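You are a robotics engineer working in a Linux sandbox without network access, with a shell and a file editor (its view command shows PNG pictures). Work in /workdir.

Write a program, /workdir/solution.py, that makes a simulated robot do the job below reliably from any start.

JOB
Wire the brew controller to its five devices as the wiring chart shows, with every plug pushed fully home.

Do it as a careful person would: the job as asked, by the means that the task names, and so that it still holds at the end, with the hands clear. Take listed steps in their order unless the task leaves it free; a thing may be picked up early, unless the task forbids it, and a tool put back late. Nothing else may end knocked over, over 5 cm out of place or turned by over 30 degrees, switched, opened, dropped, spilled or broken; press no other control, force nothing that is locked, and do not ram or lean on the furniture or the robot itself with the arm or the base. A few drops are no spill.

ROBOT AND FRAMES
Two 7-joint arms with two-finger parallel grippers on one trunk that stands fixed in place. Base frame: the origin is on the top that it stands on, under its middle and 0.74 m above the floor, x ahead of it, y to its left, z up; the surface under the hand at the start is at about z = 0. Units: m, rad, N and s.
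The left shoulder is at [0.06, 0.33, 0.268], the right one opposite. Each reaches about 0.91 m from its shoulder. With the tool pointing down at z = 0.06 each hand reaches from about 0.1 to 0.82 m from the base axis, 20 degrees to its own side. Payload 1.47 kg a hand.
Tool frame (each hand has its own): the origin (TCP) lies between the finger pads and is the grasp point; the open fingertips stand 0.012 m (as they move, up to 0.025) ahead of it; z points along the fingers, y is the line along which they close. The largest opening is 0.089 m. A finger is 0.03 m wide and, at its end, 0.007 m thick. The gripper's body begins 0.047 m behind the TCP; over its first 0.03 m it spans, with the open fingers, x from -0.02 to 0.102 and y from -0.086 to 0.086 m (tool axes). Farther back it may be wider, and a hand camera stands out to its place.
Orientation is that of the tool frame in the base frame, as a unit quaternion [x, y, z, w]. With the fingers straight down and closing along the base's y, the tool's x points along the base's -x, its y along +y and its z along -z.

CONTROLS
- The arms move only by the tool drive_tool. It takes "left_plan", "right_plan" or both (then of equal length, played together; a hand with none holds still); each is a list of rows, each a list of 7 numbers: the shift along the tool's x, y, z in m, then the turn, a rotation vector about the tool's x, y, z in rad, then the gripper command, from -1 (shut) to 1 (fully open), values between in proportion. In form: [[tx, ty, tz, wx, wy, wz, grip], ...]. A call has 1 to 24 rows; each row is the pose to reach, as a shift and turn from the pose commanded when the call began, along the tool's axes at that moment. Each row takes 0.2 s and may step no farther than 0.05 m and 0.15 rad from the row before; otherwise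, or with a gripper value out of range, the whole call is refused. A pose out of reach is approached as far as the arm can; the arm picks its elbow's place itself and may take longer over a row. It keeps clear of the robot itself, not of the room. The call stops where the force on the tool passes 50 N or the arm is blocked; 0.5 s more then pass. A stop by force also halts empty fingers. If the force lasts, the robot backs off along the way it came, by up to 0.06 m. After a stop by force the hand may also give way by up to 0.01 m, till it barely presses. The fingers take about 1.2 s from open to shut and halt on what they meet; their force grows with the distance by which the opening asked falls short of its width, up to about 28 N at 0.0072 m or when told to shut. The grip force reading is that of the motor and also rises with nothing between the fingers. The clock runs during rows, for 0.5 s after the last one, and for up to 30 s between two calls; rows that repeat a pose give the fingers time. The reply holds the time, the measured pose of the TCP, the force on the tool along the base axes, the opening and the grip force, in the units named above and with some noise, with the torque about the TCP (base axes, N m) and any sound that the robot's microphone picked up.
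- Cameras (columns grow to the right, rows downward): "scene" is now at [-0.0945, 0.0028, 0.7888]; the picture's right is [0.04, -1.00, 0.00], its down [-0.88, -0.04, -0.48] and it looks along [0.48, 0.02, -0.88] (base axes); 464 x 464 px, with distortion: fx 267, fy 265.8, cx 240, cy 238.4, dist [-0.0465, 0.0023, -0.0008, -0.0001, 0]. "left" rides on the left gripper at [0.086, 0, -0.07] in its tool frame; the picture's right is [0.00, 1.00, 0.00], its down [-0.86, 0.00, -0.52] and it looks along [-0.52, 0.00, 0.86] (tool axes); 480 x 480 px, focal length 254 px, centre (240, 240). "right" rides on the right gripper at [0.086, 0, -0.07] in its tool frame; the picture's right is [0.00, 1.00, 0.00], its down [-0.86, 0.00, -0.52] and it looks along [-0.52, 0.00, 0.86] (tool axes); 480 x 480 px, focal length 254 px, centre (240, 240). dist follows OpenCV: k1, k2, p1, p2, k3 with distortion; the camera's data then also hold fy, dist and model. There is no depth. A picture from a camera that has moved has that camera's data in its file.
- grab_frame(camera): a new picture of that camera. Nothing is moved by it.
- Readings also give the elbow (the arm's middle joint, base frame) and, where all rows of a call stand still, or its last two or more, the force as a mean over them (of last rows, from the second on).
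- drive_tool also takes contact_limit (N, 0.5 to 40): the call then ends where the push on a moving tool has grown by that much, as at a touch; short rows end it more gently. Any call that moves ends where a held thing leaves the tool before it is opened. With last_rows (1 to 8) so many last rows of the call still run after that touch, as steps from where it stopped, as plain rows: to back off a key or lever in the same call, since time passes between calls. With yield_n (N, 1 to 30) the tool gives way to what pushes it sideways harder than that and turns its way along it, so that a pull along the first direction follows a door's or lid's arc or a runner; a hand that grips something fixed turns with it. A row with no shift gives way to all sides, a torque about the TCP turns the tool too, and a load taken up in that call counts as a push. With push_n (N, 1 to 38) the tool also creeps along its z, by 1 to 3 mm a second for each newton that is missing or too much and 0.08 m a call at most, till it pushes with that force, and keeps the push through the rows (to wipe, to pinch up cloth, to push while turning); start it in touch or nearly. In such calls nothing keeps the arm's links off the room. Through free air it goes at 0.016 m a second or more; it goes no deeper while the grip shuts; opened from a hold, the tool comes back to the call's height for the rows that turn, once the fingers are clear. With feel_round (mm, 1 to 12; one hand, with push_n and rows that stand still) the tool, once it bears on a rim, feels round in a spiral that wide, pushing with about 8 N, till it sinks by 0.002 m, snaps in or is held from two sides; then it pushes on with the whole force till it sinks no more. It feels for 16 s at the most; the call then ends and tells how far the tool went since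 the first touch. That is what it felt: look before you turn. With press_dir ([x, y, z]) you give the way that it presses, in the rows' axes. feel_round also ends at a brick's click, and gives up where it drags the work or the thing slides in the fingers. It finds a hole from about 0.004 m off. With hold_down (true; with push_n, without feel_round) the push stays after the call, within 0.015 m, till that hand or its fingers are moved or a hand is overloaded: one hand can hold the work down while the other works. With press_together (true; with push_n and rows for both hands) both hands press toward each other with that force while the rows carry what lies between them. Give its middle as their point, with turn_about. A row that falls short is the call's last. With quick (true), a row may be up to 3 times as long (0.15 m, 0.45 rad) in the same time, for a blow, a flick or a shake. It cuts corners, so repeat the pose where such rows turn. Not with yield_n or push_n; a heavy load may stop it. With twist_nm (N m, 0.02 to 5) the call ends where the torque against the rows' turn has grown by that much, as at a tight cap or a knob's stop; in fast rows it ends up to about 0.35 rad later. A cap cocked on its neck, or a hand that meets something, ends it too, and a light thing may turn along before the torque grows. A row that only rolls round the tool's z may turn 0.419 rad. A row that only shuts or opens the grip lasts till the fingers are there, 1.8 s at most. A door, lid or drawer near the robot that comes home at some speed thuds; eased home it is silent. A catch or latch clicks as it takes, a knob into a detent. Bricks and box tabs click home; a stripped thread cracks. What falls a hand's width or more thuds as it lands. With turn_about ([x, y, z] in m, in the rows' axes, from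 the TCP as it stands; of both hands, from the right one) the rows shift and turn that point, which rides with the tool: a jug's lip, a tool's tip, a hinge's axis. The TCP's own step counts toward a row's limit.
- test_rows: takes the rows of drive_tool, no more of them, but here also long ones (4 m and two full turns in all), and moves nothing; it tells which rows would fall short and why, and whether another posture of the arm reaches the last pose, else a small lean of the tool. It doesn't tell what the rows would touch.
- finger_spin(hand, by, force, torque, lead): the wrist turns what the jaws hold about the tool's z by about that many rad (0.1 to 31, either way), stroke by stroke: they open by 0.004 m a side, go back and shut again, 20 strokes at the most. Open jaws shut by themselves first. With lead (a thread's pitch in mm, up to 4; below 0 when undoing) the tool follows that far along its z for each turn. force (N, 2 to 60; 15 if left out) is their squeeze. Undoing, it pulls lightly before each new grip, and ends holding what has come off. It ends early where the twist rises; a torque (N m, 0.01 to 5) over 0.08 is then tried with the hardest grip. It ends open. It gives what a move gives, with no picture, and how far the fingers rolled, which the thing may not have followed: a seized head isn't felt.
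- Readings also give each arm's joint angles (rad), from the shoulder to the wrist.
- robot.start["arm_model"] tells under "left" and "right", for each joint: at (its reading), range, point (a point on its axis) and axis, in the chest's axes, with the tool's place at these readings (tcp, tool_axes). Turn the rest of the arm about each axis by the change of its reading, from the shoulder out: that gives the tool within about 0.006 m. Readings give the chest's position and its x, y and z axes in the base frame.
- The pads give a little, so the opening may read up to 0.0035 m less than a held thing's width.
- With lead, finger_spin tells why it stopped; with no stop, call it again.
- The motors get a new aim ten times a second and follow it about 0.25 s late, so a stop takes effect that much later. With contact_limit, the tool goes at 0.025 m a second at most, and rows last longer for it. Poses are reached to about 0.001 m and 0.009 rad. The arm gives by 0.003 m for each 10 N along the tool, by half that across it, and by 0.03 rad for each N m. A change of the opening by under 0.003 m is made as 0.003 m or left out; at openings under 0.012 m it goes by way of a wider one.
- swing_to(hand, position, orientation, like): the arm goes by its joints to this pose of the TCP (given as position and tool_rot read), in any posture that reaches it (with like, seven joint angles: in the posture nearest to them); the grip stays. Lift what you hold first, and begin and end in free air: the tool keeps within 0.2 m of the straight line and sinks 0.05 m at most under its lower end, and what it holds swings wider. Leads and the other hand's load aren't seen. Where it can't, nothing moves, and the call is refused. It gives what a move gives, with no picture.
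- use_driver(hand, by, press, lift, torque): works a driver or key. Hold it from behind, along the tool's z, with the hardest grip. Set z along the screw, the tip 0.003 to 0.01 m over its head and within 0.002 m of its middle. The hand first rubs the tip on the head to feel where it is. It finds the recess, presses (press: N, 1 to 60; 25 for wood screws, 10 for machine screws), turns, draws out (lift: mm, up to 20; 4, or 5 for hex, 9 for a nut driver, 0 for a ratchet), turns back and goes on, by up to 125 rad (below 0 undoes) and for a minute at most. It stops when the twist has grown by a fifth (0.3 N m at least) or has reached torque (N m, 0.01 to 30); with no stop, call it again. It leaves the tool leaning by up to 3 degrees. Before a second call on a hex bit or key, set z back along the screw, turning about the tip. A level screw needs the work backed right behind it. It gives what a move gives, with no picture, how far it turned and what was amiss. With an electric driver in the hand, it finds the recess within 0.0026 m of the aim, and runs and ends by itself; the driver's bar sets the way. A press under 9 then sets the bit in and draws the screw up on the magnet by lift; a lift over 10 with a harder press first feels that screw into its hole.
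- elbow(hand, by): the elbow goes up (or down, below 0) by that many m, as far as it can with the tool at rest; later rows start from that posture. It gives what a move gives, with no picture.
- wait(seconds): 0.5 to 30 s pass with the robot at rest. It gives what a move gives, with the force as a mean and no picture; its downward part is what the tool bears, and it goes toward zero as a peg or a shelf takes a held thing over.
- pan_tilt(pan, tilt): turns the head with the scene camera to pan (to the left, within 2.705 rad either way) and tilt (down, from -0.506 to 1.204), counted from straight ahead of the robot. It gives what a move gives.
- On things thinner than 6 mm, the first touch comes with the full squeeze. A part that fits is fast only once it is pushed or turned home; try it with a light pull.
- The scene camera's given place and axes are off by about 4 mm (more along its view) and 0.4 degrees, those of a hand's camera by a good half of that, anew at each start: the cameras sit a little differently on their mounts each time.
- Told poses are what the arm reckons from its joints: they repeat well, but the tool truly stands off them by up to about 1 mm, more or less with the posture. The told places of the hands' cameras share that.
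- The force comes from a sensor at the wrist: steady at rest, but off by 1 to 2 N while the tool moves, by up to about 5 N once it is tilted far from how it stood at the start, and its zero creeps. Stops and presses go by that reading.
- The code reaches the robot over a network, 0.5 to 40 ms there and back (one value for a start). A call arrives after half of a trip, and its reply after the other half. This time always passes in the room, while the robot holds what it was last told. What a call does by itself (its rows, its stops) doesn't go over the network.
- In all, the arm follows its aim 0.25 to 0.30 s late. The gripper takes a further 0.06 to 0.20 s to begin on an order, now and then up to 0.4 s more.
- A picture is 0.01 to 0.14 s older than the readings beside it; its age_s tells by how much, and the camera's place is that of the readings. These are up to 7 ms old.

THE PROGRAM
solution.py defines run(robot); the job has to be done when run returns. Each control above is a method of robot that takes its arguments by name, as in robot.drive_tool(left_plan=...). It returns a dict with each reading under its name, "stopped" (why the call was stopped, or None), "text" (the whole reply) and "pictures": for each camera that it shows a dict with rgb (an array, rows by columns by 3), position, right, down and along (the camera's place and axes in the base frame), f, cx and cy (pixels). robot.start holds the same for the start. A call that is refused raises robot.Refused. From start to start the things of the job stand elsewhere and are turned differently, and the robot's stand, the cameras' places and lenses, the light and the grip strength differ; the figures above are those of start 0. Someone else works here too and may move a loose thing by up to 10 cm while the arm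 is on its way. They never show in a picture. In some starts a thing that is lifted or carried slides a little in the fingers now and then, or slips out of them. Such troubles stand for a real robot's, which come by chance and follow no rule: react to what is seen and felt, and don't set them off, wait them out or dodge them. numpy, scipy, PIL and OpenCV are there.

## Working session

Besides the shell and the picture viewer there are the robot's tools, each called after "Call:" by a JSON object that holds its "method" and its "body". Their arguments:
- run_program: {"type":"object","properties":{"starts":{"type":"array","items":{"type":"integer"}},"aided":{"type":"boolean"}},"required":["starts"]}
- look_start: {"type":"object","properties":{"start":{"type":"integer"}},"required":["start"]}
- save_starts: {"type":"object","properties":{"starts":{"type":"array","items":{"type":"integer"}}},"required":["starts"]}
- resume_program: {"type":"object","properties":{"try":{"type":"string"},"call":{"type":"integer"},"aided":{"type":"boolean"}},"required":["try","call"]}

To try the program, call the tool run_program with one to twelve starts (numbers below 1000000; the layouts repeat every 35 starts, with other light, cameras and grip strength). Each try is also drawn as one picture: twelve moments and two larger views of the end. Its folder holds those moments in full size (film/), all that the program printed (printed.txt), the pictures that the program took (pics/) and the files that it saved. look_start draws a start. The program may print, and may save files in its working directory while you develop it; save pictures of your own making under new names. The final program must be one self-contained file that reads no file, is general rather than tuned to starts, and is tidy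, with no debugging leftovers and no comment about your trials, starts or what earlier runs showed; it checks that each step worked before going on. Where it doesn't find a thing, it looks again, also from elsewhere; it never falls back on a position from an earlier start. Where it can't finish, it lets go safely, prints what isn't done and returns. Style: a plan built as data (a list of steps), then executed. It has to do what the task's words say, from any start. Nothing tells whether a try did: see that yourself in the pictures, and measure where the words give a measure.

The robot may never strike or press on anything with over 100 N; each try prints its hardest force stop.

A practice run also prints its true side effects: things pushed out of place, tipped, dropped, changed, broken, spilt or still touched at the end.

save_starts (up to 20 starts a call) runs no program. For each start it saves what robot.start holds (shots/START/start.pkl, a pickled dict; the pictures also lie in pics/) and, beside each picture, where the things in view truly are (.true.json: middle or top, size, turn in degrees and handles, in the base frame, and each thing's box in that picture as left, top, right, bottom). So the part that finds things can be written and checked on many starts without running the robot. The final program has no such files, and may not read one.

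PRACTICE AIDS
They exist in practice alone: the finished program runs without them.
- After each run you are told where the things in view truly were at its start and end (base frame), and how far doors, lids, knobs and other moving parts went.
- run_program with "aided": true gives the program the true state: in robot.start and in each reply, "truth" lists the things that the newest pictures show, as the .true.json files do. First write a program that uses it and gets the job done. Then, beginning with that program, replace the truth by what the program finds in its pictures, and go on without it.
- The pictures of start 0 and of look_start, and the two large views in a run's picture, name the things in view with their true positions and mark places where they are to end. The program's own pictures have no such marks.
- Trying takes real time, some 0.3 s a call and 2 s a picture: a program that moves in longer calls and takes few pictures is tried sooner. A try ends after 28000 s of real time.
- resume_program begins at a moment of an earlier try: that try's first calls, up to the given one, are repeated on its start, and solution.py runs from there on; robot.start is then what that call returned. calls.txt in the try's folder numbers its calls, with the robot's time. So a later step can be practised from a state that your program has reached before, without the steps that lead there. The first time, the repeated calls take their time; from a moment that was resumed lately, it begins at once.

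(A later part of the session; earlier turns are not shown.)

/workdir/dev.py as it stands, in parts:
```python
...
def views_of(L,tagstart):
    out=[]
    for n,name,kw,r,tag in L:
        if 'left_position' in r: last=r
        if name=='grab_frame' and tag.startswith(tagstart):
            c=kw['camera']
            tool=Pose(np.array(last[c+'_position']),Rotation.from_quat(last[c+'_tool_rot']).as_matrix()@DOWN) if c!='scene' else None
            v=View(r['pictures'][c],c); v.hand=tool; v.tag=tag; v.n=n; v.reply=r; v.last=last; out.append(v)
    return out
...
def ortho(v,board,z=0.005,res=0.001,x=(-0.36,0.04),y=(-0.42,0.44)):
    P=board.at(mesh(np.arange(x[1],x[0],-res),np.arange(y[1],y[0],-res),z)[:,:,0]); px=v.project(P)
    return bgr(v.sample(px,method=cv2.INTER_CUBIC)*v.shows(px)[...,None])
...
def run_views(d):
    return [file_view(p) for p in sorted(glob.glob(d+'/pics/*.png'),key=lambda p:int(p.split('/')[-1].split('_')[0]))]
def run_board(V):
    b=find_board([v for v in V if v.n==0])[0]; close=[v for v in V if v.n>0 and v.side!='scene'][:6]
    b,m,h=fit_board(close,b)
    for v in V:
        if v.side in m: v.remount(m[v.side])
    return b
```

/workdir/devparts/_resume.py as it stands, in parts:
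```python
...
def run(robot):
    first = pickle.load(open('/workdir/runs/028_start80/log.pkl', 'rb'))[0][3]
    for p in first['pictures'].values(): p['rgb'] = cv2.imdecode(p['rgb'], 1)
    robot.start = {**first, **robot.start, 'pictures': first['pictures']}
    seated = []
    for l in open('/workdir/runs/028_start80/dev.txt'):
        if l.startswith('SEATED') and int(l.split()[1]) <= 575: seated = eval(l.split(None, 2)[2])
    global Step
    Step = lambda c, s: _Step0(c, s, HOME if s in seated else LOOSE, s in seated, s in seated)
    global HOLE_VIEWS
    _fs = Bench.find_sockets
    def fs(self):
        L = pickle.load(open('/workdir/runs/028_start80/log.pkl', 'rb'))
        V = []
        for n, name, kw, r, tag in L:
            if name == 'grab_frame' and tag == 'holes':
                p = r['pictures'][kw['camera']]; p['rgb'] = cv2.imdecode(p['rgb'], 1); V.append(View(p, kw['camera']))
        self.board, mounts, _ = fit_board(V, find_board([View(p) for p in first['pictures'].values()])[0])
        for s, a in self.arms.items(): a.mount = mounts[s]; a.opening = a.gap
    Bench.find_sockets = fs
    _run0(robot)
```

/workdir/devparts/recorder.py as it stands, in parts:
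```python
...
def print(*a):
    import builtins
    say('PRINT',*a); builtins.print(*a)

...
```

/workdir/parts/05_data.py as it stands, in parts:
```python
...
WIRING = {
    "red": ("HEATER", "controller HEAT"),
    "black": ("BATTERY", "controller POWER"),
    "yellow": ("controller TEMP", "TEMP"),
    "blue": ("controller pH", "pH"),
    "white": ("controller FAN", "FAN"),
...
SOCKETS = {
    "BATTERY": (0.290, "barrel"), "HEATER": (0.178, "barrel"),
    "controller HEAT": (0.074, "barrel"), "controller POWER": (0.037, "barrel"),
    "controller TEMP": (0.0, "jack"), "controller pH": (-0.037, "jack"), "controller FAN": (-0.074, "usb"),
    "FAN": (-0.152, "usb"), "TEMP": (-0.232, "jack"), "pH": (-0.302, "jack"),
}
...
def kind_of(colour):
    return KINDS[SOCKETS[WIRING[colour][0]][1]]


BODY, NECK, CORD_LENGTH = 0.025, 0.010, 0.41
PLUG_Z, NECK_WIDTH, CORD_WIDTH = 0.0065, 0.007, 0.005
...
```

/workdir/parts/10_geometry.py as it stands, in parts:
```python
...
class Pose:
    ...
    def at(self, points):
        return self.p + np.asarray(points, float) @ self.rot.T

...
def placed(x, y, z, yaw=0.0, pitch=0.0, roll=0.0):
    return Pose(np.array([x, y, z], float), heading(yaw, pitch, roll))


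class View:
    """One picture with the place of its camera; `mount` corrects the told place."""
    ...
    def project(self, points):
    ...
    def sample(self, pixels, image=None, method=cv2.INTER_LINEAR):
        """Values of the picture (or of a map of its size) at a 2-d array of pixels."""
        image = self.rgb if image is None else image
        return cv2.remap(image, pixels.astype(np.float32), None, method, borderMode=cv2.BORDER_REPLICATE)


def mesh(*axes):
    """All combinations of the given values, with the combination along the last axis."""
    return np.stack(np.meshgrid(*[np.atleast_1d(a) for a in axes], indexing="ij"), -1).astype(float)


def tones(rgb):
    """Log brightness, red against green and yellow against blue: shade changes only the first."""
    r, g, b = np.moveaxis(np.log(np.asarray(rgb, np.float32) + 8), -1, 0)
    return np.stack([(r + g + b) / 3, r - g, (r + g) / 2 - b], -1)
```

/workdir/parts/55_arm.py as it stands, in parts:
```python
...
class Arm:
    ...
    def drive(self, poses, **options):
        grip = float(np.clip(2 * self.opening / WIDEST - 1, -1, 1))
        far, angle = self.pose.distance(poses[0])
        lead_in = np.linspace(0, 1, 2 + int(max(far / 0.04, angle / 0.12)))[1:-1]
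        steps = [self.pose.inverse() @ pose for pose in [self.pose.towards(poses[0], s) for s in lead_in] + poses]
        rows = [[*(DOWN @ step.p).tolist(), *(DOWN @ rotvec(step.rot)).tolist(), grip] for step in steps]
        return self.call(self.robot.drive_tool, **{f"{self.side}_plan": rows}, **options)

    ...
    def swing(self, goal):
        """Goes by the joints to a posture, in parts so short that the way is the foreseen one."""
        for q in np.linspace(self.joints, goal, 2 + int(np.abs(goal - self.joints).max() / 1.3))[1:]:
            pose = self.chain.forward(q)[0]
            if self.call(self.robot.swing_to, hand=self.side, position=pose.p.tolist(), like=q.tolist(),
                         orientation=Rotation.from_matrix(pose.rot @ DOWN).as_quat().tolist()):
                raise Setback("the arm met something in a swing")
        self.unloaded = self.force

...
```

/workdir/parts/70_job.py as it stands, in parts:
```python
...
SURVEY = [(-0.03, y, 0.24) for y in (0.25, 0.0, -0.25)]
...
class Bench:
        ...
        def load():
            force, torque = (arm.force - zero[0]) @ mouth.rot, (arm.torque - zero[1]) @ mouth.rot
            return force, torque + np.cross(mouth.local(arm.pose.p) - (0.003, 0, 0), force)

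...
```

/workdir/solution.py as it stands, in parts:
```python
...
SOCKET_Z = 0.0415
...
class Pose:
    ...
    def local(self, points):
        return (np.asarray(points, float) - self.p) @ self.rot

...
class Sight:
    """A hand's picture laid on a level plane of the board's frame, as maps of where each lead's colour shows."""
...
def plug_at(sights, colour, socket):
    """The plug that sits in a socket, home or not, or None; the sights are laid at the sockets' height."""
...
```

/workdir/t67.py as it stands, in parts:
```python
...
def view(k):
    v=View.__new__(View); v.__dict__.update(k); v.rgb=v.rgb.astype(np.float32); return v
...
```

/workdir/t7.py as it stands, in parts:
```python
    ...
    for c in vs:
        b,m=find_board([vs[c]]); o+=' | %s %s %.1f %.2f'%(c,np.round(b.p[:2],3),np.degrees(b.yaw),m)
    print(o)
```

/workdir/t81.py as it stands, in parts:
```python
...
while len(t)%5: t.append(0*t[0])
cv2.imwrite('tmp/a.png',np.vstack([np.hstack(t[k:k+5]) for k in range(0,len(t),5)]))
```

```bash
cd /workdir && md5sum solution.py && cat mont.py && ls runs/034_start143/pics | grep png | sort -n | tr '\n' ' ' && echo && ls runs/034_start168/pics | grep png | sort -n | tr '\n' ' ' && python - <<'E'
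from dev import *
V=run_views('runs/034_start143'); b=run_board(V)
t=[]
for v in V:
    if v.side=='left' and v.n>300 and b.local(v.eye.p)[1]>0.17:
        im=ortho(v,b,z=SOCKET_Z,res=0.0005,x=(-0.12,0.02),y=(0.2,0.36))
        s=Sight(v,b,SOCKET_Z); p=plug_at([s],'black','BATTERY')
        cv2.putText(im,'%d %s'%(v.n,'' if p is None else '%.1f %.2f'%(p.pose.p[0]*1e3,p.score)),(3,270),0,0.6,(255,255,255),2); t.append(im)
t=t[-15:]
while len(t)%5: t.append(0*t[0])
cv2.imwrite('tmp/a.png',np.vstack([np.hstack(t[k:k+5]) for k in range(0,len(t),5)]))
E
```

```text
ac58190d218695433dbba2a33bf86935  solution.py
import sys,cv2,numpy as np
def mont(files,out,cols=3,scale=1.0,crop=None,labels=None):
    ims=[]
    for i,f in enumerate(files):
        im=cv2.imread(f) if isinstance(f,str) else f
        if crop: im=im[crop[1]:crop[3],crop[0]:crop[2]]
        im=cv2.resize(im,None,fx=scale,fy=scale,interpolation=cv2.INTER_CUBIC)
        if labels: cv2.putText(im,str(labels[i]),(4,16),cv2.FONT_HERSHEY_SIMPLEX,0.55,(0,255,255),2)
        ims.append(im)
    h=max(i.shape[0] for i in ims); w=max(i.shape[1] for i in ims)
    rows=(len(ims)+cols-1)//cols
    M=np.zeros((rows*h,cols*w,3),np.uint8)
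    for k,i in enumerate(ims):
        M[(k//cols)*h:(k//cols)*h+i.shape[0],(k%cols)*w:(k%cols)*w+i.shape[1]]=i
    cv2.imwrite(out,M)
000_left.png 000_right.png 000_scene.png 006_left.png 011_left.png 016_left.png 022_right.png 027_right.png 032_right.png 040_right.png 043_right.png 049_left.png 053_left.png 056_left.png 063_right.png 102_right.png 105_right.png 111_left.png 115_left.png 118_left.png 123_left.png 162_left.png 165_left.png 171_right.png 179_right.png 186_right.png 195_right.png 229_right.png 236_right.png 242_left.png 247_right.png 255_right.png 262_right.png 295_right.png 299_right.png 304_left.png 307_left.png 310_left.png 314_left.png 347_left.png 350_left.png 356_right.png 359_right.png 363_left.png 375_right.png 409_right.png 416_right.png 421_left.png 424_left.png 429_left.png 433_left.png 468_left.png 471_left.png 476_right.png 480_right.png 485_left.png 491_left.png 526_left.png 529_left.png 535_right.png 539_left.png 543_left.png 549_left.png 578_left.png 581_left.png 586_right.png 589_right.png 595_left.png 600_left.png 604_left.png 608_left.png 619_left.png 622_left.png 627_right.png 630_right.png 635_left.png 645_left.png 648_left.png 656_left.png 671_left.png 674_left.png 679_right.png 682_right.png 688_left.png 693_left.png 696_left.png 700_left.png 715_left.png 719_left.png 724_right.png 728_right.png 733_left.png 738_left.png 741_left.png 745_left.png 761_left.png 764_left.png 769_right.png 773_right.png 778_left.png 782_left.png 785_left.png 789_left.png 807_left.png 810_left.png 815_right.png 820_left.png 824_left.png 827_left.png 831_left.png 835_left.png 850_left.png 853_left.png 858_right.png 861_right.png 866_left.png 870_left.png 873_left.png 877_left.png 889_left.png 892_left.png 897_right.png 902_left.png 906_left.png 909_left.png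 913_left.png 917_left.png 933_left.png 936_left.png 941_right.png 946_left.png 950_left.png 953_left.png 957_left.png 989_left.png 992_left.png 997_right.png 
000_left.png 000_right.png 000_scene.png 005_left.png 011_left.png 017_left.png 025_right.png 030_right.png 035_right.png 041_right.png 045_right.png 051_left.png 056_left.png 069_right.png 079_right.png 121_right.png 124_right.png 130_left.png 133_left.png 136_left.png 141_left.png 179_left.png 182_left.png 186_right.png 190_right.png 193_right.png 200_left.png 237_left.png 240_left.png 244_right.png 247_right.png 251_right.png 258_right.png 295_right.png 298_right.png 303_left.png 306_left.png 309_left.png 315_left.png 351_left.png 360_left.png 365_right.png 369_left.png 372_left.png 376_left.png 407_left.png 410_left.png 414_right.png 418_right.png 422_left.png 428_left.png 459_left.png 462_left.png 466_right.png 470_left.png 474_left.png 479_left.png 512_left.png 515_left.png 519_right.png 522_right.png 525_right.png 532_left.png 550_left.png 553_left.png 557_right.png 560_right.png 563_right.png 568_left.png 600_left.png 604_left.png 608_right.png 611_right.png 614_right.png 620_left.png 665_left.png 668_left.png 672_right.png 675_right.png 679_right.png 682_right.png 688_left.png 737_left.png 740_left.png 744_right.png 747_right.png 751_right.png 754_right.png 760_left.png 771_left.png 774_left.png 778_right.png 781_right.png 784_right.png 787_right.png 794_left.png 843_left.png 846_left.png 850_right.png 853_right.png 856_right.png 859_right.png 865_left.png 876_left.png 879_left.png 883_right.png 886_right.png 889_right.png 892_right.png 898_left.png 910_left.png 913_left.png 917_right.png 920_right.png 923_right.png 926_right.png 933_left.png 979_left.png 982_left.png 986_right.png 989_right.png 992_right.png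 995_right.png 1001_left.png 1048_left.png 1051_left.png 1055_right.png 1058_right.png 1061_right.png 1064_right.png 1070_left.png 1083_left.png 1086_left.png 1090_right.png 1093_right.png 1096_right.png 1099_right.png 1105_left.png 1151_left.png 1154_left.png 1158_right.png 1161_right.png 1164_right.png 1167_right.png 1173_left.png 1214_left.png 1217_left.png 1221_right.png 1230_right.png 1233_right.png 1241_right.png 1244_right.png 1248_left.png 1251_left.png 1254_left.png 1258_left.png 1262_left.png 1265_left.png 1268_left.png 1271_left.png 1275_right.png 1283_right.png 1288_right.png 1296_right.png 1301_left.png 1304_left.png 1307_left.png 1310_left.png 1313_left.png 1316_left.png 1320_right.png 1329_right.png 1333_right.png 1338_right.png 1346_right.png 1349_right.png 1353_left.png 1357_left.png 1362_left.png 
```

View /workdir/tmp/a.png

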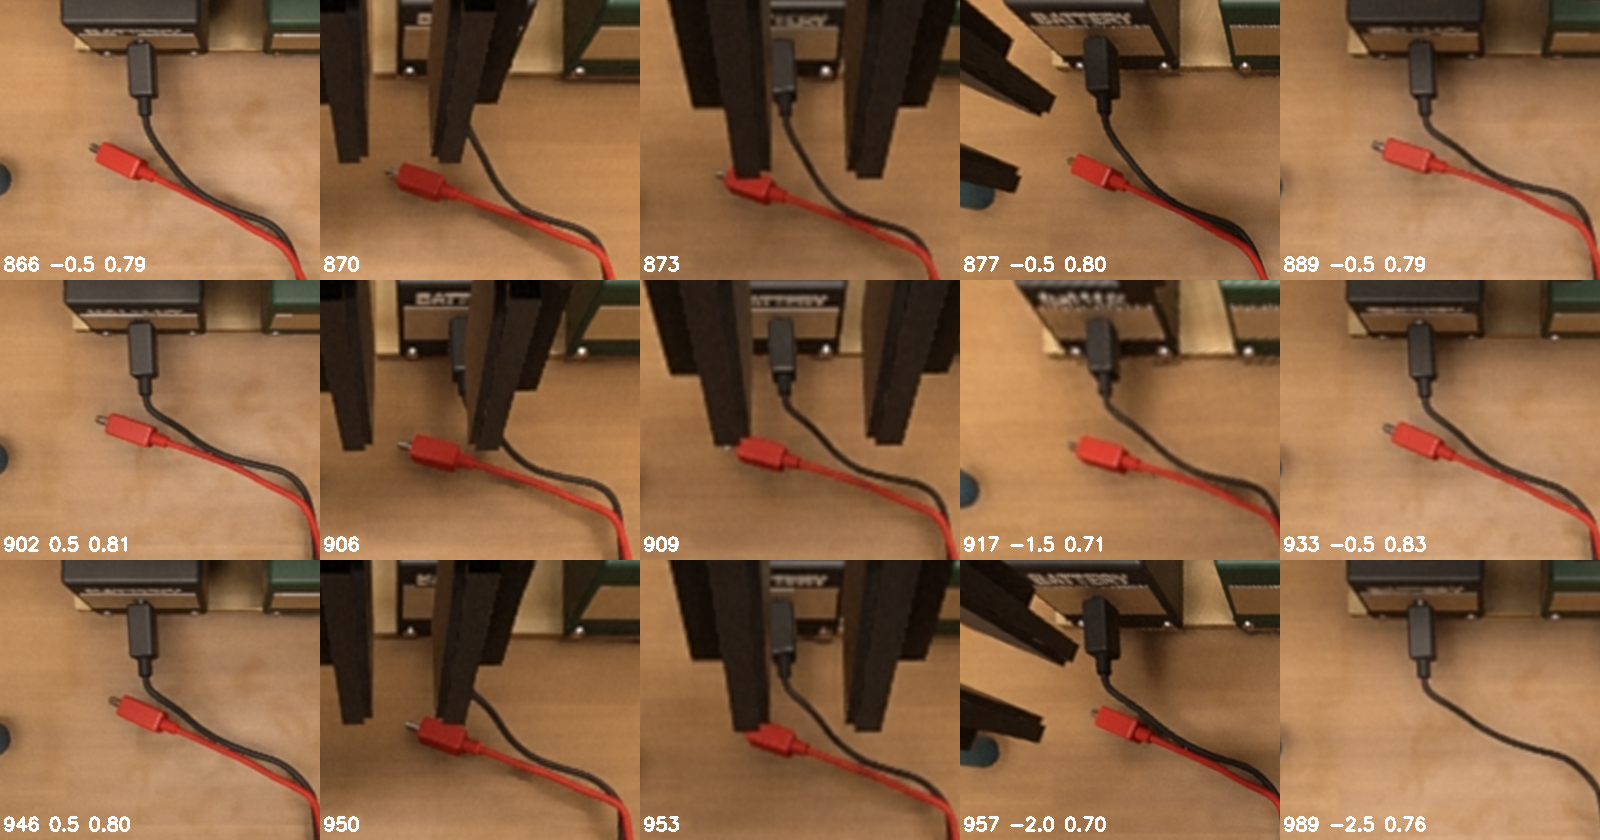

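```bash
cd /workdir && python - <<'E'
from dev import *
V=run_views('runs/034_start168'); b=run_board(V)
t=[]
for v in V:
    if v.n in (466,515,532,553,568,604,620,668,688,740,760,774,794,846,865,879,898,913,933,982,1001,1051,1070,1086,1105,1154,1173,1217):
        im=ortho(v,b,z=0.008,res=0.001,x=(-0.22,0.02),y=(-0.25,-0.03))
        cv2.putText(im,'%d'%(v.n),(3,232),0,0.6,(0,0,0),2); t.append(im)
while len(t)%7: t.append(0*t[0])
cv2.imwrite('tmp/a.png',np.vstack([np.hstack(t[k:k+7]) for k in range(0,len(t),7)]))
E
sed -n 470,640p runs/034_start168/calls.txt | cut -c1-150 | awk '{printf "%s | ", $0} END {print ""}' | sed 's/drive_tool/d/g; s/swing_to/sw/g; s/grab_frame/PIC/g' | cut -c1-3500
```

```text
470 807.7 s sw | 471 809.3 s d | 472 809.3 s PIC | 473 813.2 s sw | 474 815.5 s sw | 475 817.3 s sw | 476 819.4 s d | 477 820.3 s d | 478 820.3 s PIC | 479 824.2 s d | 480 825.0 s d | 481 825.7 s d | 482 826.6 s d | 483 827.6 s d | 484 831.8 s d | 485 833.4 s d | 486 836.1 s d | 487 839.1 s d | 488 844.8 s d | 489 849.3 s d | 490 850.5 s d | 491 860.8 s d | 492 863.0 s sw | 493 865.2 s sw | 494 865.9 s d | 495 865.9 s PIC | 496 868.0 s sw | 497 868.8 s d | 498 868.8 s PIC | 499 871.4 s sw | 500 872.9 s sw | 501 873.6 s d | 502 873.6 s PIC | 503 876.3 s sw | 504 877.0 s d | 505 877.0 s PIC | 506 878.9 s sw | 507 879.6 s d | 508 879.6 s PIC | 509 883.3 s sw | 510 886.2 s sw | 511 887.5 s d | 512 888.5 s d | 513 888.5 s PIC | 514 891.4 s d | 515 892.4 s d | 516 896.5 s d | 517 897.6 s d | 518 899.2 s d | 519 900.8 s d | 520 903.7 s d | 521 908.9 s d | 522 910.8 s d | 523 911.5 s d | 524 912.3 s d | 525 913.0 s d | 526 913.8 s d | 527 915.7 s d | 528 932.9 s d | 529 933.6 s d | 530 934.4 s d | 531 935.2 s d | 532 935.9 s d | 533 936.7 s d | 534 937.4 s d | 535 938.2 s d | 536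 939.0 s d | 537 939.7 s d | 538 940.5 s d | 539 942.2 s d | 540 951.1 s d | 541 953.0 s sw | 542 954.9 s sw | 543 955.6 s d | 544 955.6 s PIC | 545 957.7 s sw | 546 958.5 s d | 547 958.5 s PIC | 548 960.3 s sw | 549 962.4 s sw | 550 964.0 s d | 551 964.0 s PIC | 552 965.8 s sw | 553 966.5 s d | 554 966.6 s PIC | 555 968.6 s sw | 556 970.1 s d | 557 970.1 s PIC | 558 973.9 s sw | 559 976.3 s sw | 560 978.1 s sw | 561 980.4 s d | 562 981.3 s d | 563 981.3 s PIC | 564 984.3 s d | 565 985.2 s d | 566 989.3 s d | 567 990.5 s d | 568 992.0 s d | 569 993.7 s d | 570 996.7 s d | 571 1001.6 s d | 572 1003.5 s d | 573 1004.3 s d | 574 1005.1 s d | 575 1005.9 s d | 576 1007.1 s d | 577 1009.2 s d | 578 1010.0 s d | 579 1010.7 s d | 580 1011.5 s d | 581 1012.5 s d | 582 1013.2 s d | 583 1014.0 s d | 584 1014.7 s d | 585 1015.5 s d | 586 1016.2 s d | 587 1017.1 s d | 588 1017.9 s d | 589 1018.6 s d | 590 1019.4 s d | 591 1020.1 s d | 592 1020.9 s d | 593 1021.6 s d | 594 1022.4 s d | 595 1023.1 s d | 596 1023.9 s d | 597 1024.7 s d | 598 1026.2 s d | 599 1028.1 s d | 600 1031.8 s d | 601 1034.8 s d | 602 1036.0 s d | 603 1046.2 s d | 604 1048.2 s sw | 605 1050.0 s sw | 606 1050.8 s d | 607 1050.8 s PIC | 608 1052.9 s sw | 609 1053.6 s d | 610 1053.6 s PIC | 611 1055.4 s sw | 612 1057.6 s sw | 613 1059.1 s d | 614 1059.2 s PIC | 615 1061.0 s sw | 616 1061.8 s d | 617 1061.8 s PIC | 618 1063.8 s sw | 619 1064.6 s d | 620 1064.6 s PIC | 621 1067.0 s sw | 622 1067.7 s d | 623 1067.7 s PIC | 624 1071.2 s sw | 625 1073.5 s sw | 626 1075.9 s sw | 627 1077.2 s d | 628 1078.1 s d | 629 1078.1 s PIC | 630 1081.2 s d | 631 1082.2 s d | 632 1086.3 s d | 633 1087.9 s d | 634 1089.4 s d | 635 1092.4 s d | 636 1096.8 s d | 637 1098.7 s d | 638 1099.5 s d | 639 1100.2 s d | 640 1101.0 s d | 
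```

View /workdir/tmp/a.png

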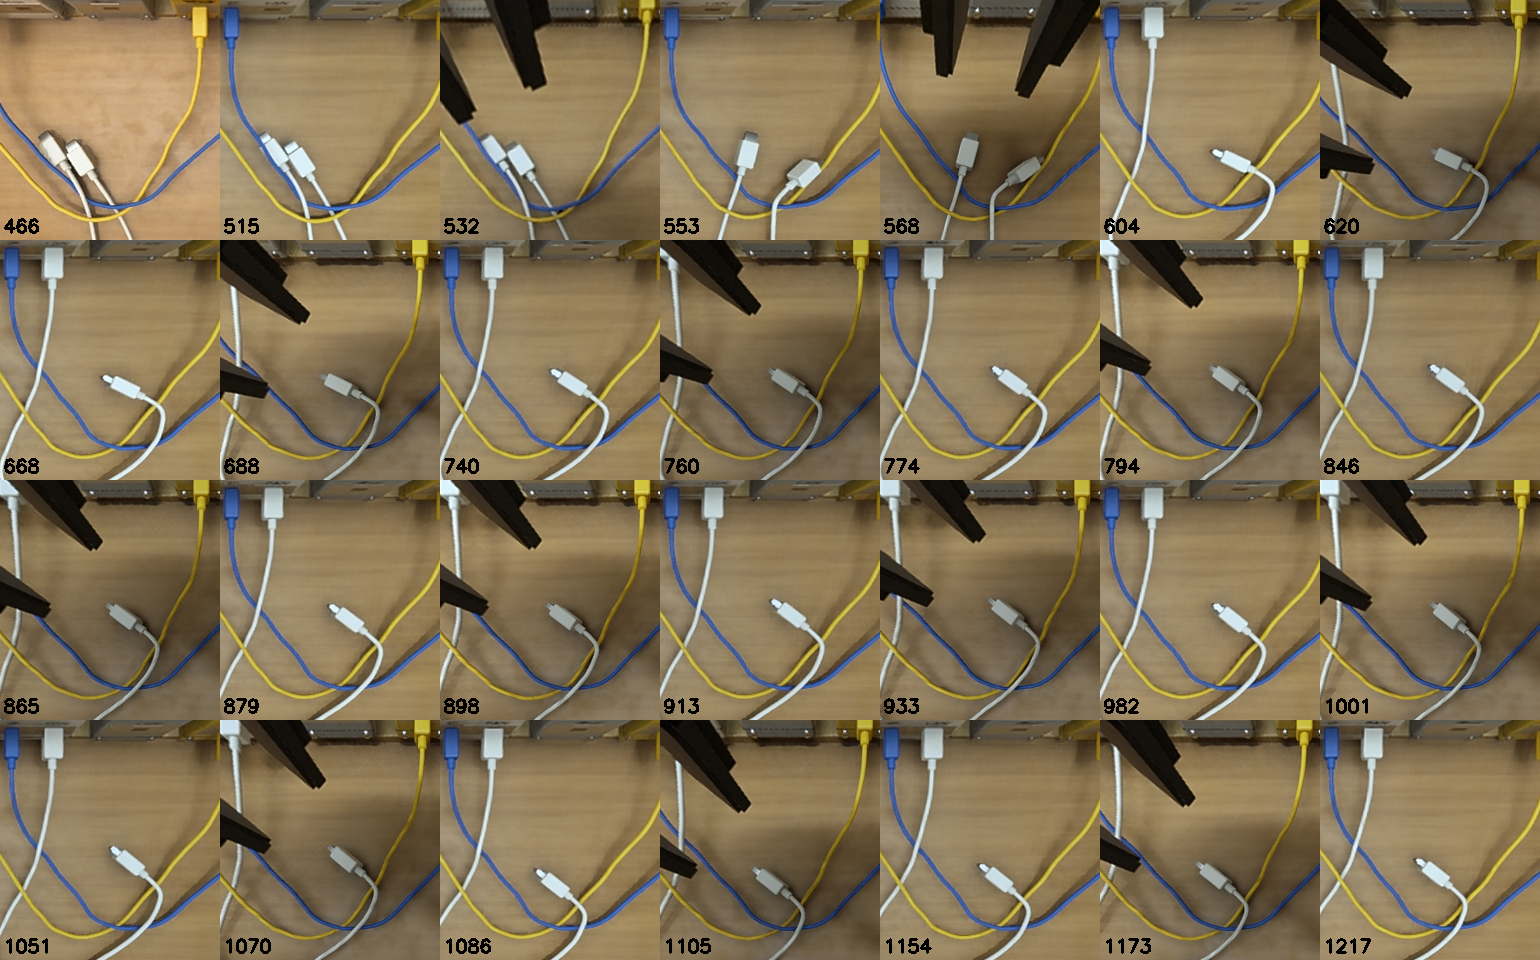

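```bash
cd /workdir && cat > t83.py <<'E'
from dev import *
from multiprocessing import Pool
D=[d for d in sorted(glob.glob('runs/0*')) if int(d[5:8]) in (27,30,31,33,34)]
def one(d):
    V=run_views(d); b=run_board(V); out={}
    E=[(placed(*p,0,-0.25)).at((-0.086,0,0.07)) for p in SURVEY]
    for v in V:
        if v.side=='scene' or v.n<30: continue
        e=b.local(v.eye.p); k=[i for i in range(3) if np.linalg.norm(e-E[i])<0.008]
        if not k: continue
        s=Sight(v,b,SOCKET_Z)
        for c,ss in WIRING.items():
            for so in ss:
                if np.argmin([abs(SOCKETS[so][0]-p[1]) for p in SURVEY])!=k[0]: continue
                p=plug_at([s],c,so)
                if p is not None: out.setdefault(so,[]).append((v.n,v.side[0],round(p.pose.p[0]*1e3,1),round(float(p.score),2)))
    return d,out
R=Pool(2).map(one,D); pickle.dump(R,open('tmp/seats.pkl','wb'))
E
time python t83.py; python - <<'E'
import pickle,numpy as np,collections
R=pickle.load(open('/workdir/tmp/seats.pkl','rb'))
H=collections.defaultdict(list)
for d,o in R:
    for so,l in o.items(): H[so]+=[x[2] for x in l]
for so,l in H.items(): print('%-17s'%so,len(l),' '.join('%.1f:%d'%(k,v) for k,v in sorted(collections.Counter(l).items())))
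E
```

```text
FAN               361 -1.5:4 -0.5:92 0.5:226 1.5:39
controller FAN    401 -2.5:3 -1.5:113 -0.5:232 0.5:52 1.5:1
TEMP              281 -1.5:5 -0.5:67 0.5:89 1.5:36 2.5:41 3.5:43
pH                319 -4.5:1 -2.5:7 -1.5:37 -0.5:216 0.5:47 1.5:11
controller pH     335 -2.5:3 -1.5:80 -0.5:221 0.5:25 1.5:5 2.5:1
controller TEMP   236 -2.5:4 -1.5:50 -0.5:100 0.5:22 1.5:2 2.5:21 3.5:37
controller POWER  241 -3.5:7 -2.5:17 -1.5:61 -0.5:73 0.5:23 1.5:9 2.5:15 3.5:36
BATTERY           168 -2.5:3 -1.5:2 -0.5:40 0.5:43 1.5:50 2.5:27 3.5:3
controller HEAT   215 -2.5:2 -1.5:4 -0.5:57 0.5:123 1.5:27 2.5:2
HEATER            177 -2.5:5 -1.5:25 -0.5:85 0.5:54 1.5:8
real	2m2.918s
user	3m44.943s
sys	0m12.308s
```

```bash
cd /workdir && cat > t84.py <<'E'
from dev import *
from multiprocessing import Pool
D=[d for d in sorted(glob.glob('runs/0*')) if int(d[5:8]) in (27,28,30,31,33,34)]
seats=dict(pickle.load(open('tmp/seats.pkl','rb')))
def one(d):
    V=run_views(d); b=run_board(V); out=[]
    E=[(placed(*p,0,-0.25)).at((-0.086,0,0.07)) for p in SURVEY]
    for v in V:
        if v.side=='scene' or v.n<30: continue
        e=b.local(v.eye.p); k=[i for i in range(3) if np.linalg.norm(e-E[i])<0.008]
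        if not k: continue
        socks=[so for so in SOCKETS if np.argmin([abs(SOCKETS[so][0]-p[1]) for p in SURVEY])==k[0]]
        if d in seats: old={so:[x[2] for x in seats[d].get(so,[]) if x[0]==v.n] for so in socks}
        else:
            s=Sight(v,b,SOCKET_Z); old={}
            for so in socks:
                p=plug_at([s],[c for c in WIRING if so in WIRING[c]][0],so); old[so]=[round(p.pose.p[0]*1e3,1)] if p else []
        old={so:x[0] for so,x in old.items() if x}
        if old: out.append((v.n,v.side,v.rgb.astype(np.uint8)[:300],v.eye.p,v.eye.rot,v.focal,old))
    return d,b.p,b.rot,out
R=Pool(2).map(one,D); pickle.dump(R,open('tmp/seatviews.pkl','wb'))
E
time python t84.py; cat > seatlib.py <<'E'
from dev import *
def items():
    for d,p,rot,out in pickle.load(open('tmp/seatviews.pkl','rb')):
        b=Pose(p,rot)
        for n,side,rgb,ep,er,f,old in out:
            full=np.zeros((480,480,3),np.uint8); full[:300]=rgb
            v=View(dict(rgb=full,position=ep,right=er[:,0],down=er[:,1],along=er[:,2],f=f[0],cx=240,cy=240),side); v.n=n
            yield d[5:],b,v,old
def patch(v,b,so,res=0.00025,z=SOCKET_Z+PLUG_Z):
    y=SOCKETS[so][0]
    im=ortho(v,b,z=z,res=res,x=(-0.042,0.008),y=(y-0.017,y+0.017))
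    for x in (0,-0.025):
        r=int((0.008-x)/res); im[r,:14]=(0,255,0); im[r,-14:]=(0,255,0)
    return im[:200,:136]
COLOUR={so:c for c in WIRING for so in WIRING[c]}
E
python - <<'E'
from seatlib import *
last={}
for d,b,v,old in items():
    for so,x in old.items(): last.setdefault(d,{})[so]=(v,b,x)
rows=[]
for d in ['034_start143','034_start140','031_start31','034_start158','028_start80','034_start165']:
    r=[]
    for so in SOCKETS:
        v,b,x=last[d][so]; im=patch(v,b,so).copy(); cv2.putText(im,'%.1f'%x,(3,195),0,0.6,(255,255,255),2); r.append(im)
    rows.append(np.hstack(r))
cv2.imwrite('tmp/a.png',np.vstack(rows))
E
```

```text
real	0m57.255s
user	1m41.743s
sys	0m5.722s
```

View /workdir/tmp/a.png

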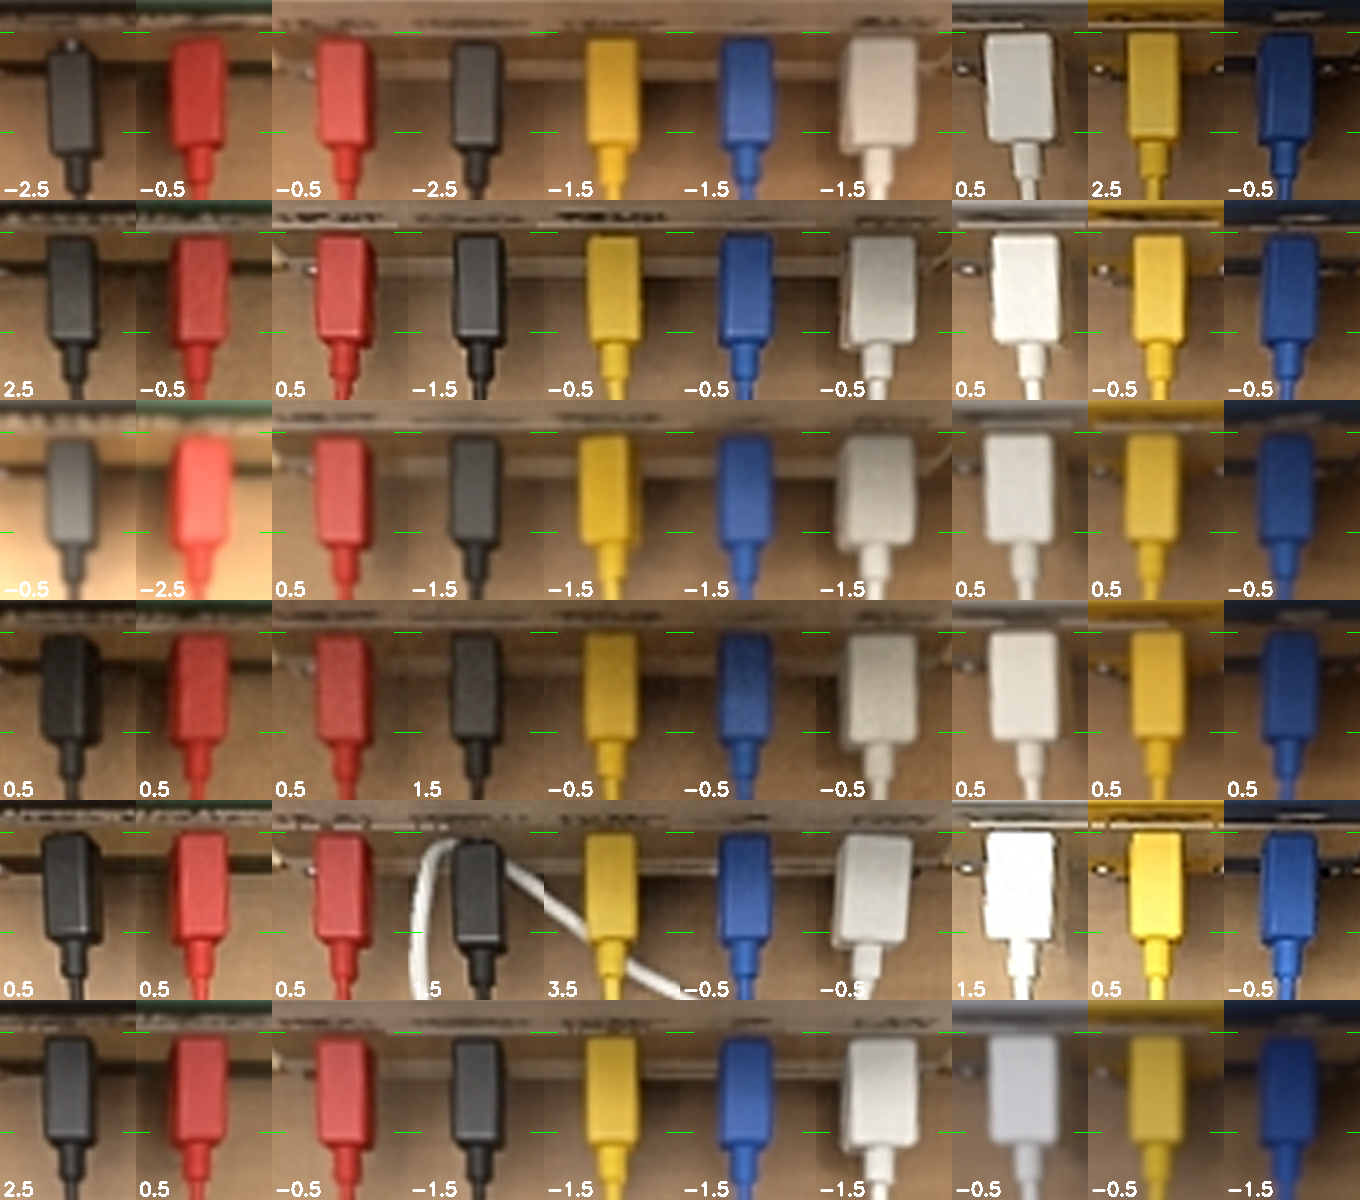

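```bash
cd /workdir && cat > t85.py <<'E'
from seatlib import *
import collections
def stand_out(view,board,colour,socket,y0):
    half=kind_of(colour).width/2
    shifts=np.arange(-0.013,0.0031,0.00025)
    def edge(x,ys,z):
        pts=mesh(shifts+x,y0+np.asarray(ys),z)[:,:,0]
        a,b=[tones(view.sample(view.project(board.at(pts+(d,0,0))),method=cv2.INTER_CUBIC).clip(0)).mean(1) for d in (-0.001,0.001)]
        return np.linalg.norm((a-b)*(1,1.5,1),axis=1)
    front=edge(0,np.linspace(-1,1,7)*(half-0.002),SOCKET_Z+PLUG_Z)
    rear=edge(-BODY,[-half+0.001,-half+0.002,half-0.002,half-0.001],SOCKET_Z-PLUG_Z)
    return shifts,front,rear
out=[]
for d,b,v,old in items():
    for so,x in old.items():
        s,f,r=stand_out(v,b,COLOUR[so],so,SOCKETS[so][0]); out.append((d,v.n,v.side,so,x,f,r))
pickle.dump((s,out),open('tmp/edges.pkl','wb'))
for name,fn in dict(front=lambda f,r:f,rear=lambda f,r:r,prod=lambda f,r:f*r,sum=lambda f,r:f+r).items():
    print(name)
    for so in SOCKETS:
        x=np.array([s[fn(o[5],o[6]).argmax()] for o in out if o[3]==so])*1e3
        print('  %-17s'%so,len(x),np.round(np.percentile(x,[0,1,5,25,50,75,95,99,100]),2))
E
time python t85.py
```

```text
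front
  BATTERY           177 [-5.75 -3.68 -2.75 -1.   -0.5   0.    2.8   3.    3.  ]
  HEATER            186 [-1.75 -1.25 -1.   -0.5  -0.12  0.25  1.25  2.11  3.  ]
  controller HEAT   234 [-1.   -0.92 -0.75  0.    0.25  0.75  1.25  1.75  2.  ]
  controller POWER  254 [-4.   -3.37 -2.5  -0.69  0.    0.5   1.    2.25  2.5 ]
  controller TEMP   269 [-1.5  -1.08 -0.5   0.25  0.75  1.    1.75  2.08  2.5 ]
  controller pH     367 [-2.5  -2.08 -1.5  -1.   -0.75 -0.25  0.25  1.17  1.5 ]
  controller FAN    445 [-2.5  -2.   -1.75 -1.25 -1.   -0.5   0.25  2.39  3.  ]
  FAN               401 [-1.75 -1.5  -1.25 -0.5   0.    2.    3.    3.    3.  ]
  TEMP              323 [-1.75 -1.19 -0.5   2.    3.    3.    3.    3.    3.  ]
  pH                355 [-5.   -2.25 -1.75 -1.   -0.5  -0.12  0.75  2.21  3.  ]
rear
  BATTERY           177 [-3.5  -2.93 -1.8  -1.   -0.75 -0.25  0.75  3.    3.  ]
  HEATER            186 [-10.5   -2.25  -1.75  -1.    -0.75  -0.25   1.88   3.     3.  ]
  controller HEAT   234 [-1.75 -1.75 -1.34 -0.75 -0.5  -0.25  0.5   1.92  2.5 ]
  controller POWER  254 [-8.75 -8.5  -2.25 -1.   -0.62 -0.25  0.75  2.25  3.  ]
  controller TEMP   269 [-1.75 -1.5  -1.    1.    1.5   1.75  2.5   2.83  3.  ]
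  controller pH     367 [-2.   -1.75 -1.5  -0.75 -0.5  -0.25  0.5   0.84  1.  ]
  controller FAN    445 [-4.5  -2.25 -2.   -1.5  -1.   -0.25  0.75  1.25  2.  ]
  FAN               401 [-13.    -9.75  -9.     0.5    1.25   1.75   2.25   2.75   3.  ]
  TEMP              323 [-2.   -1.69 -1.    0.25  1.75  2.25  2.75  2.75  2.75]
  pH                355 [-3.75 -1.5  -1.   -0.25  0.    0.5   1.    1.25  1.75]
prod
  BATTERY           177 [-3.5  -2.74 -1.55 -1.   -0.5  -0.25  0.3   1.06  1.25]
  HEATER            186 [-1.75 -1.75 -1.5  -0.75 -0.5   0.    0.69  1.    1.  ]
  controller HEAT   234 [-1.75 -1.5  -1.   -0.5   0.    0.25  0.84  1.5   1.75]
  controller POWER  254 [-3.5  -2.47 -1.34 -0.5  -0.25  0.25  1.25  3.    3.  ]
  controller TEMP   269 [-2.   -1.5  -1.    0.5   1.    1.5   2.    2.58  3.  ]
  controller pH     367 [-2.   -1.75 -1.5  -0.87 -0.5  -0.25  0.25  0.84  1.25]
  controller FAN    445 [-2.5  -2.14 -1.75 -1.25 -1.   -0.5   0.    0.25  1.75]
  FAN               401 [-2.   -1.75 -1.25 -0.25  1.25  2.25  3.    3.    3.  ]
  TEMP              323 [-1.75 -1.5  -1.25  0.5   2.    2.75  3.    3.    3.  ]
  pH                355 [-3.75 -1.75 -1.25 -0.5  -0.25  0.    0.75  1.    1.  ]
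sum
  BATTERY           177 [-3.5  -2.74 -1.75 -1.   -0.5  -0.25  0.3   1.    1.25]
  HEATER            186 [-1.75 -1.75 -1.5  -0.75 -0.5  -0.06  0.75  1.    1.  ]
  controller HEAT   234 [-1.75 -1.42 -1.   -0.5   0.    0.25  0.75  1.42  1.75]
  controller POWER  254 [-3.75 -2.48 -1.42 -0.5  -0.25  0.25  0.84  1.25  1.5 ]
  controller TEMP   269 [-2.   -1.33 -0.75  0.5   1.    1.5   2.    2.5   2.75]
  controller pH     367 [-2.25 -1.83 -1.5  -1.   -0.5  -0.25  0.25  0.84  1.25]
  controller FAN    445 [-2.5  -2.25 -1.75 -1.25 -1.   -0.5   0.    0.25  0.5 ]
  FAN               401 [-1.75 -1.75 -1.25 -0.5   0.    2.    3.    3.    3.  ]
  TEMP              323 [-1.75 -1.5  -0.97  1.    2.5   3.    3.    3.    3.  ]
  pH                355 [-3.75 -1.75 -1.25 -0.5  -0.25  0.    0.75  1.    1.  ]
real	0m1.840s
user	0m1.801s
sys	0m0.236s
```

```bash
cd /workdir && cat > t85.py <<'E'
from seatlib import *
import collections
def stand_out(view,board,colour,socket,y0):
    half=kind_of(colour).width/2
    shifts=np.arange(-0.013,0.0031,0.00025)
    def colours(x,ys,z): return view.sample(view.project(board.at(mesh(x,y0+np.asarray(ys),z)[:,:,0])),method=cv2.INTER_CUBIC)
    body=np.median(colours(np.linspace(-0.022,-0.014,5),[-0.003,0,0.003],SOCKET_Z+PLUG_Z),(0,1))
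    wood=np.median(colours(np.linspace(-0.05,-0.03,8),[-0.016,-0.012,0.012,0.016],SOCKET_Z),(0,1))
    axis=np.linalg.pinv(np.array([body,wood]))[:,1]
    def edge(x,ys,z):
        a,b=[colours(shifts+x+d,ys,z).mean(1)@axis for d in (-0.0012,0.0012)]
        return b-a
    front=edge(0,np.linspace(-1,1,7)*(half-0.002),SOCKET_Z+PLUG_Z)
    rear=-edge(-BODY,[-half+0.001,-half+0.002,half-0.002,half-0.001],SOCKET_Z-PLUG_Z)
    return shifts,front,rear
out=[]
for d,b,v,old in items():
    for so,x in old.items():
        s,f,r=stand_out(v,b,COLOUR[so],so,SOCKETS[so][0]); out.append((d,v.n,v.side,so,x,f,r))
pickle.dump((s,out),open('tmp/edges.pkl','wb'))
for name,fn in dict(front=lambda f,r:f,rear=lambda f,r:r,prod=lambda f,r:f.clip(0)*r.clip(0),sum=lambda f,r:f+r).items():
    print(name)
    for so in SOCKETS:
        x=np.array([s[fn(o[5],o[6]).argmax()] for o in out if o[3]==so])*1e3
        print('  %-17s'%so,len(x),np.round(np.percentile(x,[0,1,5,25,50,75,95,99,100]),2))
E
time python t85.py
```

```text
front
  BATTERY           177 [-3.75 -3.5  -2.8  -2.25 -1.75 -1.5  -1.   -0.63  0.  ]
  HEATER            186 [-1.5  -1.5  -1.   -0.25  0.    0.5   1.94  2.79  3.  ]
  controller HEAT   234 [-1.   -1.   -0.75  0.    0.25  0.75  1.25  1.75  2.  ]
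  controller POWER  254 [-4.25 -3.62 -2.75 -2.   -1.5  -1.    0.    3.    3.  ]
  controller TEMP   269 [-0.75 -0.5  -0.25  0.25  0.75  1.    1.75  2.08  2.25]
  controller pH     367 [-1.5  -1.5  -1.   -0.5  -0.25  0.25  0.75  1.25  1.75]
  controller FAN    445 [-2.5  -2.25 -1.75 -1.25 -1.   -0.5   0.    0.5   0.5 ]
  FAN               401 [-2.25 -2.   -1.75 -1.   -0.75 -0.25  0.25  0.5   0.5 ]
  TEMP              323 [-3.75 -3.44 -2.25  0.25  0.75  1.    1.75  1.75  2.  ]
  pH                355 [-4.5  -1.86 -1.25 -0.5  -0.25  0.25  0.75  1.    1.25]
rear
  BATTERY           177 [-13.    -7.37  -2.    -0.5    0.75   1.25   2.     2.31   3.  ]
  HEATER            186 [-11.   -10.79  -9.44  -1.5   -1.25  -0.75   0.     0.54   0.75]
  controller HEAT   234 [-9.25 -2.17 -1.75 -1.   -0.75 -0.5   0.25  0.75  1.  ]
  controller POWER  254 [-9.   -8.75 -1.   -0.25  1.    1.69  2.25  2.5   2.75]
  controller TEMP   269 [-9.25 -9.   -3.9  -1.5  -1.   -0.75  0.    0.5   0.5 ]
  controller pH     367 [-2.25 -2.   -1.75 -1.   -0.75 -0.5   0.    0.5   0.75]
  controller FAN    445 [-9.5  -2.   -1.75 -1.25 -0.5   0.    1.    1.75  2.25]
  FAN               401 [-13.    -9.5   -8.75  -0.5    0.75   1.5    2.25   3.     3.  ]
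  TEMP              323 [-2.25 -2.   -1.75 -1.   -0.5  -0.25  0.25  0.5   0.5 ]
  pH                355 [-4.5  -2.   -1.25 -0.75 -0.25  0.    0.5   0.75  1.  ]
prod
  BATTERY           177 [-4.25 -4.   -2.75 -2.25 -1.75 -1.25 -0.7  -0.13  2.  ]
  HEATER            186 [-1.75 -1.75 -1.5  -0.75 -0.5  -0.25  0.5   1.    1.25]
  controller HEAT   234 [-1.5  -1.25 -1.   -0.5  -0.12  0.25  0.75  1.25  1.5 ]
  controller POWER  254 [-4.25 -4.   -2.25 -1.75 -1.   -0.5   2.75  3.    3.  ]
  controller TEMP   269 [-3.25 -3.08 -1.9  -0.5  -0.25  0.25  0.9   1.25  1.5 ]
  controller pH     367 [-1.75 -1.5  -1.25 -0.75 -0.5  -0.25  0.5   0.84  1.25]
  controller FAN    445 [-2.25 -2.   -1.75 -1.25 -0.75 -0.5   0.25  0.5   2.75]
  FAN               401 [-13.    -8.25  -1.75  -1.    -0.5   -0.25   0.5    2.75   3.  ]
  TEMP              323 [-3.5  -3.25 -2.5  -0.5   0.    0.5   1.    1.25  1.5 ]
  pH                355 [-4.5  -1.86 -1.25 -0.5  -0.25  0.    0.5   1.    1.  ]
sum
  BATTERY           177 [-5.   -3.87 -3.   -2.25 -1.75 -1.25 -0.75 -0.38  2.  ]
  HEATER            186 [-1.75 -1.54 -1.25 -0.75 -0.5   0.    0.75  1.25  1.25]
  controller HEAT   234 [-1.5  -1.25 -1.   -0.25  0.    0.25  0.84  1.5   1.75]
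  controller POWER  254 [-3.75 -3.75 -2.5  -1.75 -1.25 -0.75  2.59  3.    3.  ]
  controller TEMP   269 [-9.25 -9.   -1.5  -0.5   0.    0.25  1.15  1.5   1.75]
  controller pH     367 [-1.75 -1.5  -1.25 -0.75 -0.5   0.    0.5   1.    1.25]
  controller FAN    445 [-2.25 -2.   -1.75 -1.25 -0.75 -0.5   0.25  0.5   2.75]
  FAN               401 [-13.    -8.75  -1.75  -1.    -0.5   -0.25   0.5    2.75   3.  ]
  TEMP              323 [-3.   -2.   -1.25 -0.25  0.25  0.75  1.25  1.45  1.5 ]
  pH                355 [-4.5  -1.86 -1.25 -0.5  -0.25  0.    0.5   1.    1.  ]
real	0m2.264s
user	0m2.219s
sys	0m0.237s
```

```bash
cd /workdir && cat > t86.py <<'E'
from seatlib import *
import collections
STEP=0.00025
def portrait(view,board,socket):
    pts=mesh(np.arange(-0.046,-0.008,STEP),SOCKETS[socket][0]+np.arange(-0.014,0.014,STEP),SOCKET_Z)[:,:,0]
    return view.sample(view.project(board.at(pts)),method=cv2.INTER_CUBIC)
def crept(then,now):
    m=cv2.matchTemplate(now,then[48:-12,12:-12],cv2.TM_CCOEFF_NORMED)
    i,j=np.unravel_index(m.argmax(),m.shape)
    return (48-i)*STEP,m.max()
ref={};out=[]
for d,b,v,old in items():
    for so,x in old.items():
        p=portrait(v,b,so); k=d,so,v.side
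        if k in ref: out.append((d,v.n,v.side,so,*crept(ref[k],p)))
        else: ref[k]=p
for so in SOCKETS:
    x=np.array([o[4] for o in out if o[3]==so])*1e3; m=np.array([o[5] for o in out if o[3]==so])
    print('  %-17s'%so,len(x),np.round(np.percentile(x,[0,1,5,25,50,75,95,99,100]),2),np.round(np.percentile(m,[0,5,50]),2))
for o in out:
    if o[4]>0.0011: print(o[:4],'%.2f %.2f'%(o[4]*1e3,o[5]))
E
time python t86.py
```

```text
  BATTERY           135 [-1.5  -0.5  -0.32 -0.25  0.    0.25  1.25  2.49  2.75] [0.78 0.9  0.98]
  HEATER            144 [-1.25 -1.14 -0.5   0.    0.    0.25  0.5   0.75  0.75] [0.96 0.98 0.99]
  controller HEAT   168 [-0.75 -0.75 -0.5  -0.25  0.    0.25  0.5   0.75  1.  ] [0.97 0.98 0.99]
  controller POWER  188 [-3.   -0.78 -0.5  -0.25  0.    0.25  0.5   0.75  1.  ] [0.88 0.93 0.96]
  controller TEMP   203 [-0.75 -0.74 -0.5  -0.25  0.    0.    0.5   0.5   0.75] [0.87 0.94 0.99]
  controller pH     288 [-0.5  -0.5  -0.5  -0.25  0.    0.25  0.5   0.5   0.75] [0.89 0.94 0.99]
  controller FAN    364 [-0.5  -0.5  -0.25  0.    0.    0.5   0.75  1.    1.25] [0.94 0.97 0.99]
  FAN               360 [-0.5  -0.5  -0.25  0.    0.25  0.5   0.75  1.1   1.75] [0.96 0.98 0.99]
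  TEMP              281 [-0.5  -0.5  -0.5  -0.25  0.    0.    0.5   0.75  1.5 ] [0.96 0.99 0.99]
  pH                313 [-3.   -3.   -1.25 -0.25  0.    0.    0.25  0.5   0.75] [0.96 0.97 0.99]
('027_start22', 461, 'right', 'controller FAN') 1.25 0.97
('028_start38', 235, 'right', 'FAN') 1.25 0.99
('030_start86', 356, 'right', 'FAN') 1.50 1.00
('030_start86', 356, 'right', 'TEMP') 1.25 1.00
('030_start86', 427, 'right', 'FAN') 1.75 1.00
('030_start86', 427, 'right', 'TEMP') 1.50 1.00
('030_start86', 596, 'left', 'BATTERY') 1.25 0.81
('033_start134', 718, 'right', 'FAN') 1.25 0.99
('034_start143', 715, 'left', 'BATTERY') 1.25 0.95
('034_start143', 761, 'left', 'BATTERY') 1.50 0.95
('034_start143', 807, 'left', 'BATTERY') 1.25 0.95
('034_start143', 850, 'left', 'BATTERY') 2.00 0.94
('034_start143', 889, 'left', 'BATTERY') 1.75 0.95
('034_start143', 933, 'left', 'BATTERY') 2.75 0.91
('034_start143', 989, 'left', 'BATTERY') 2.75 0.96
real	0m9.096s
user	0m9.007s
sys	0m0.273s
```

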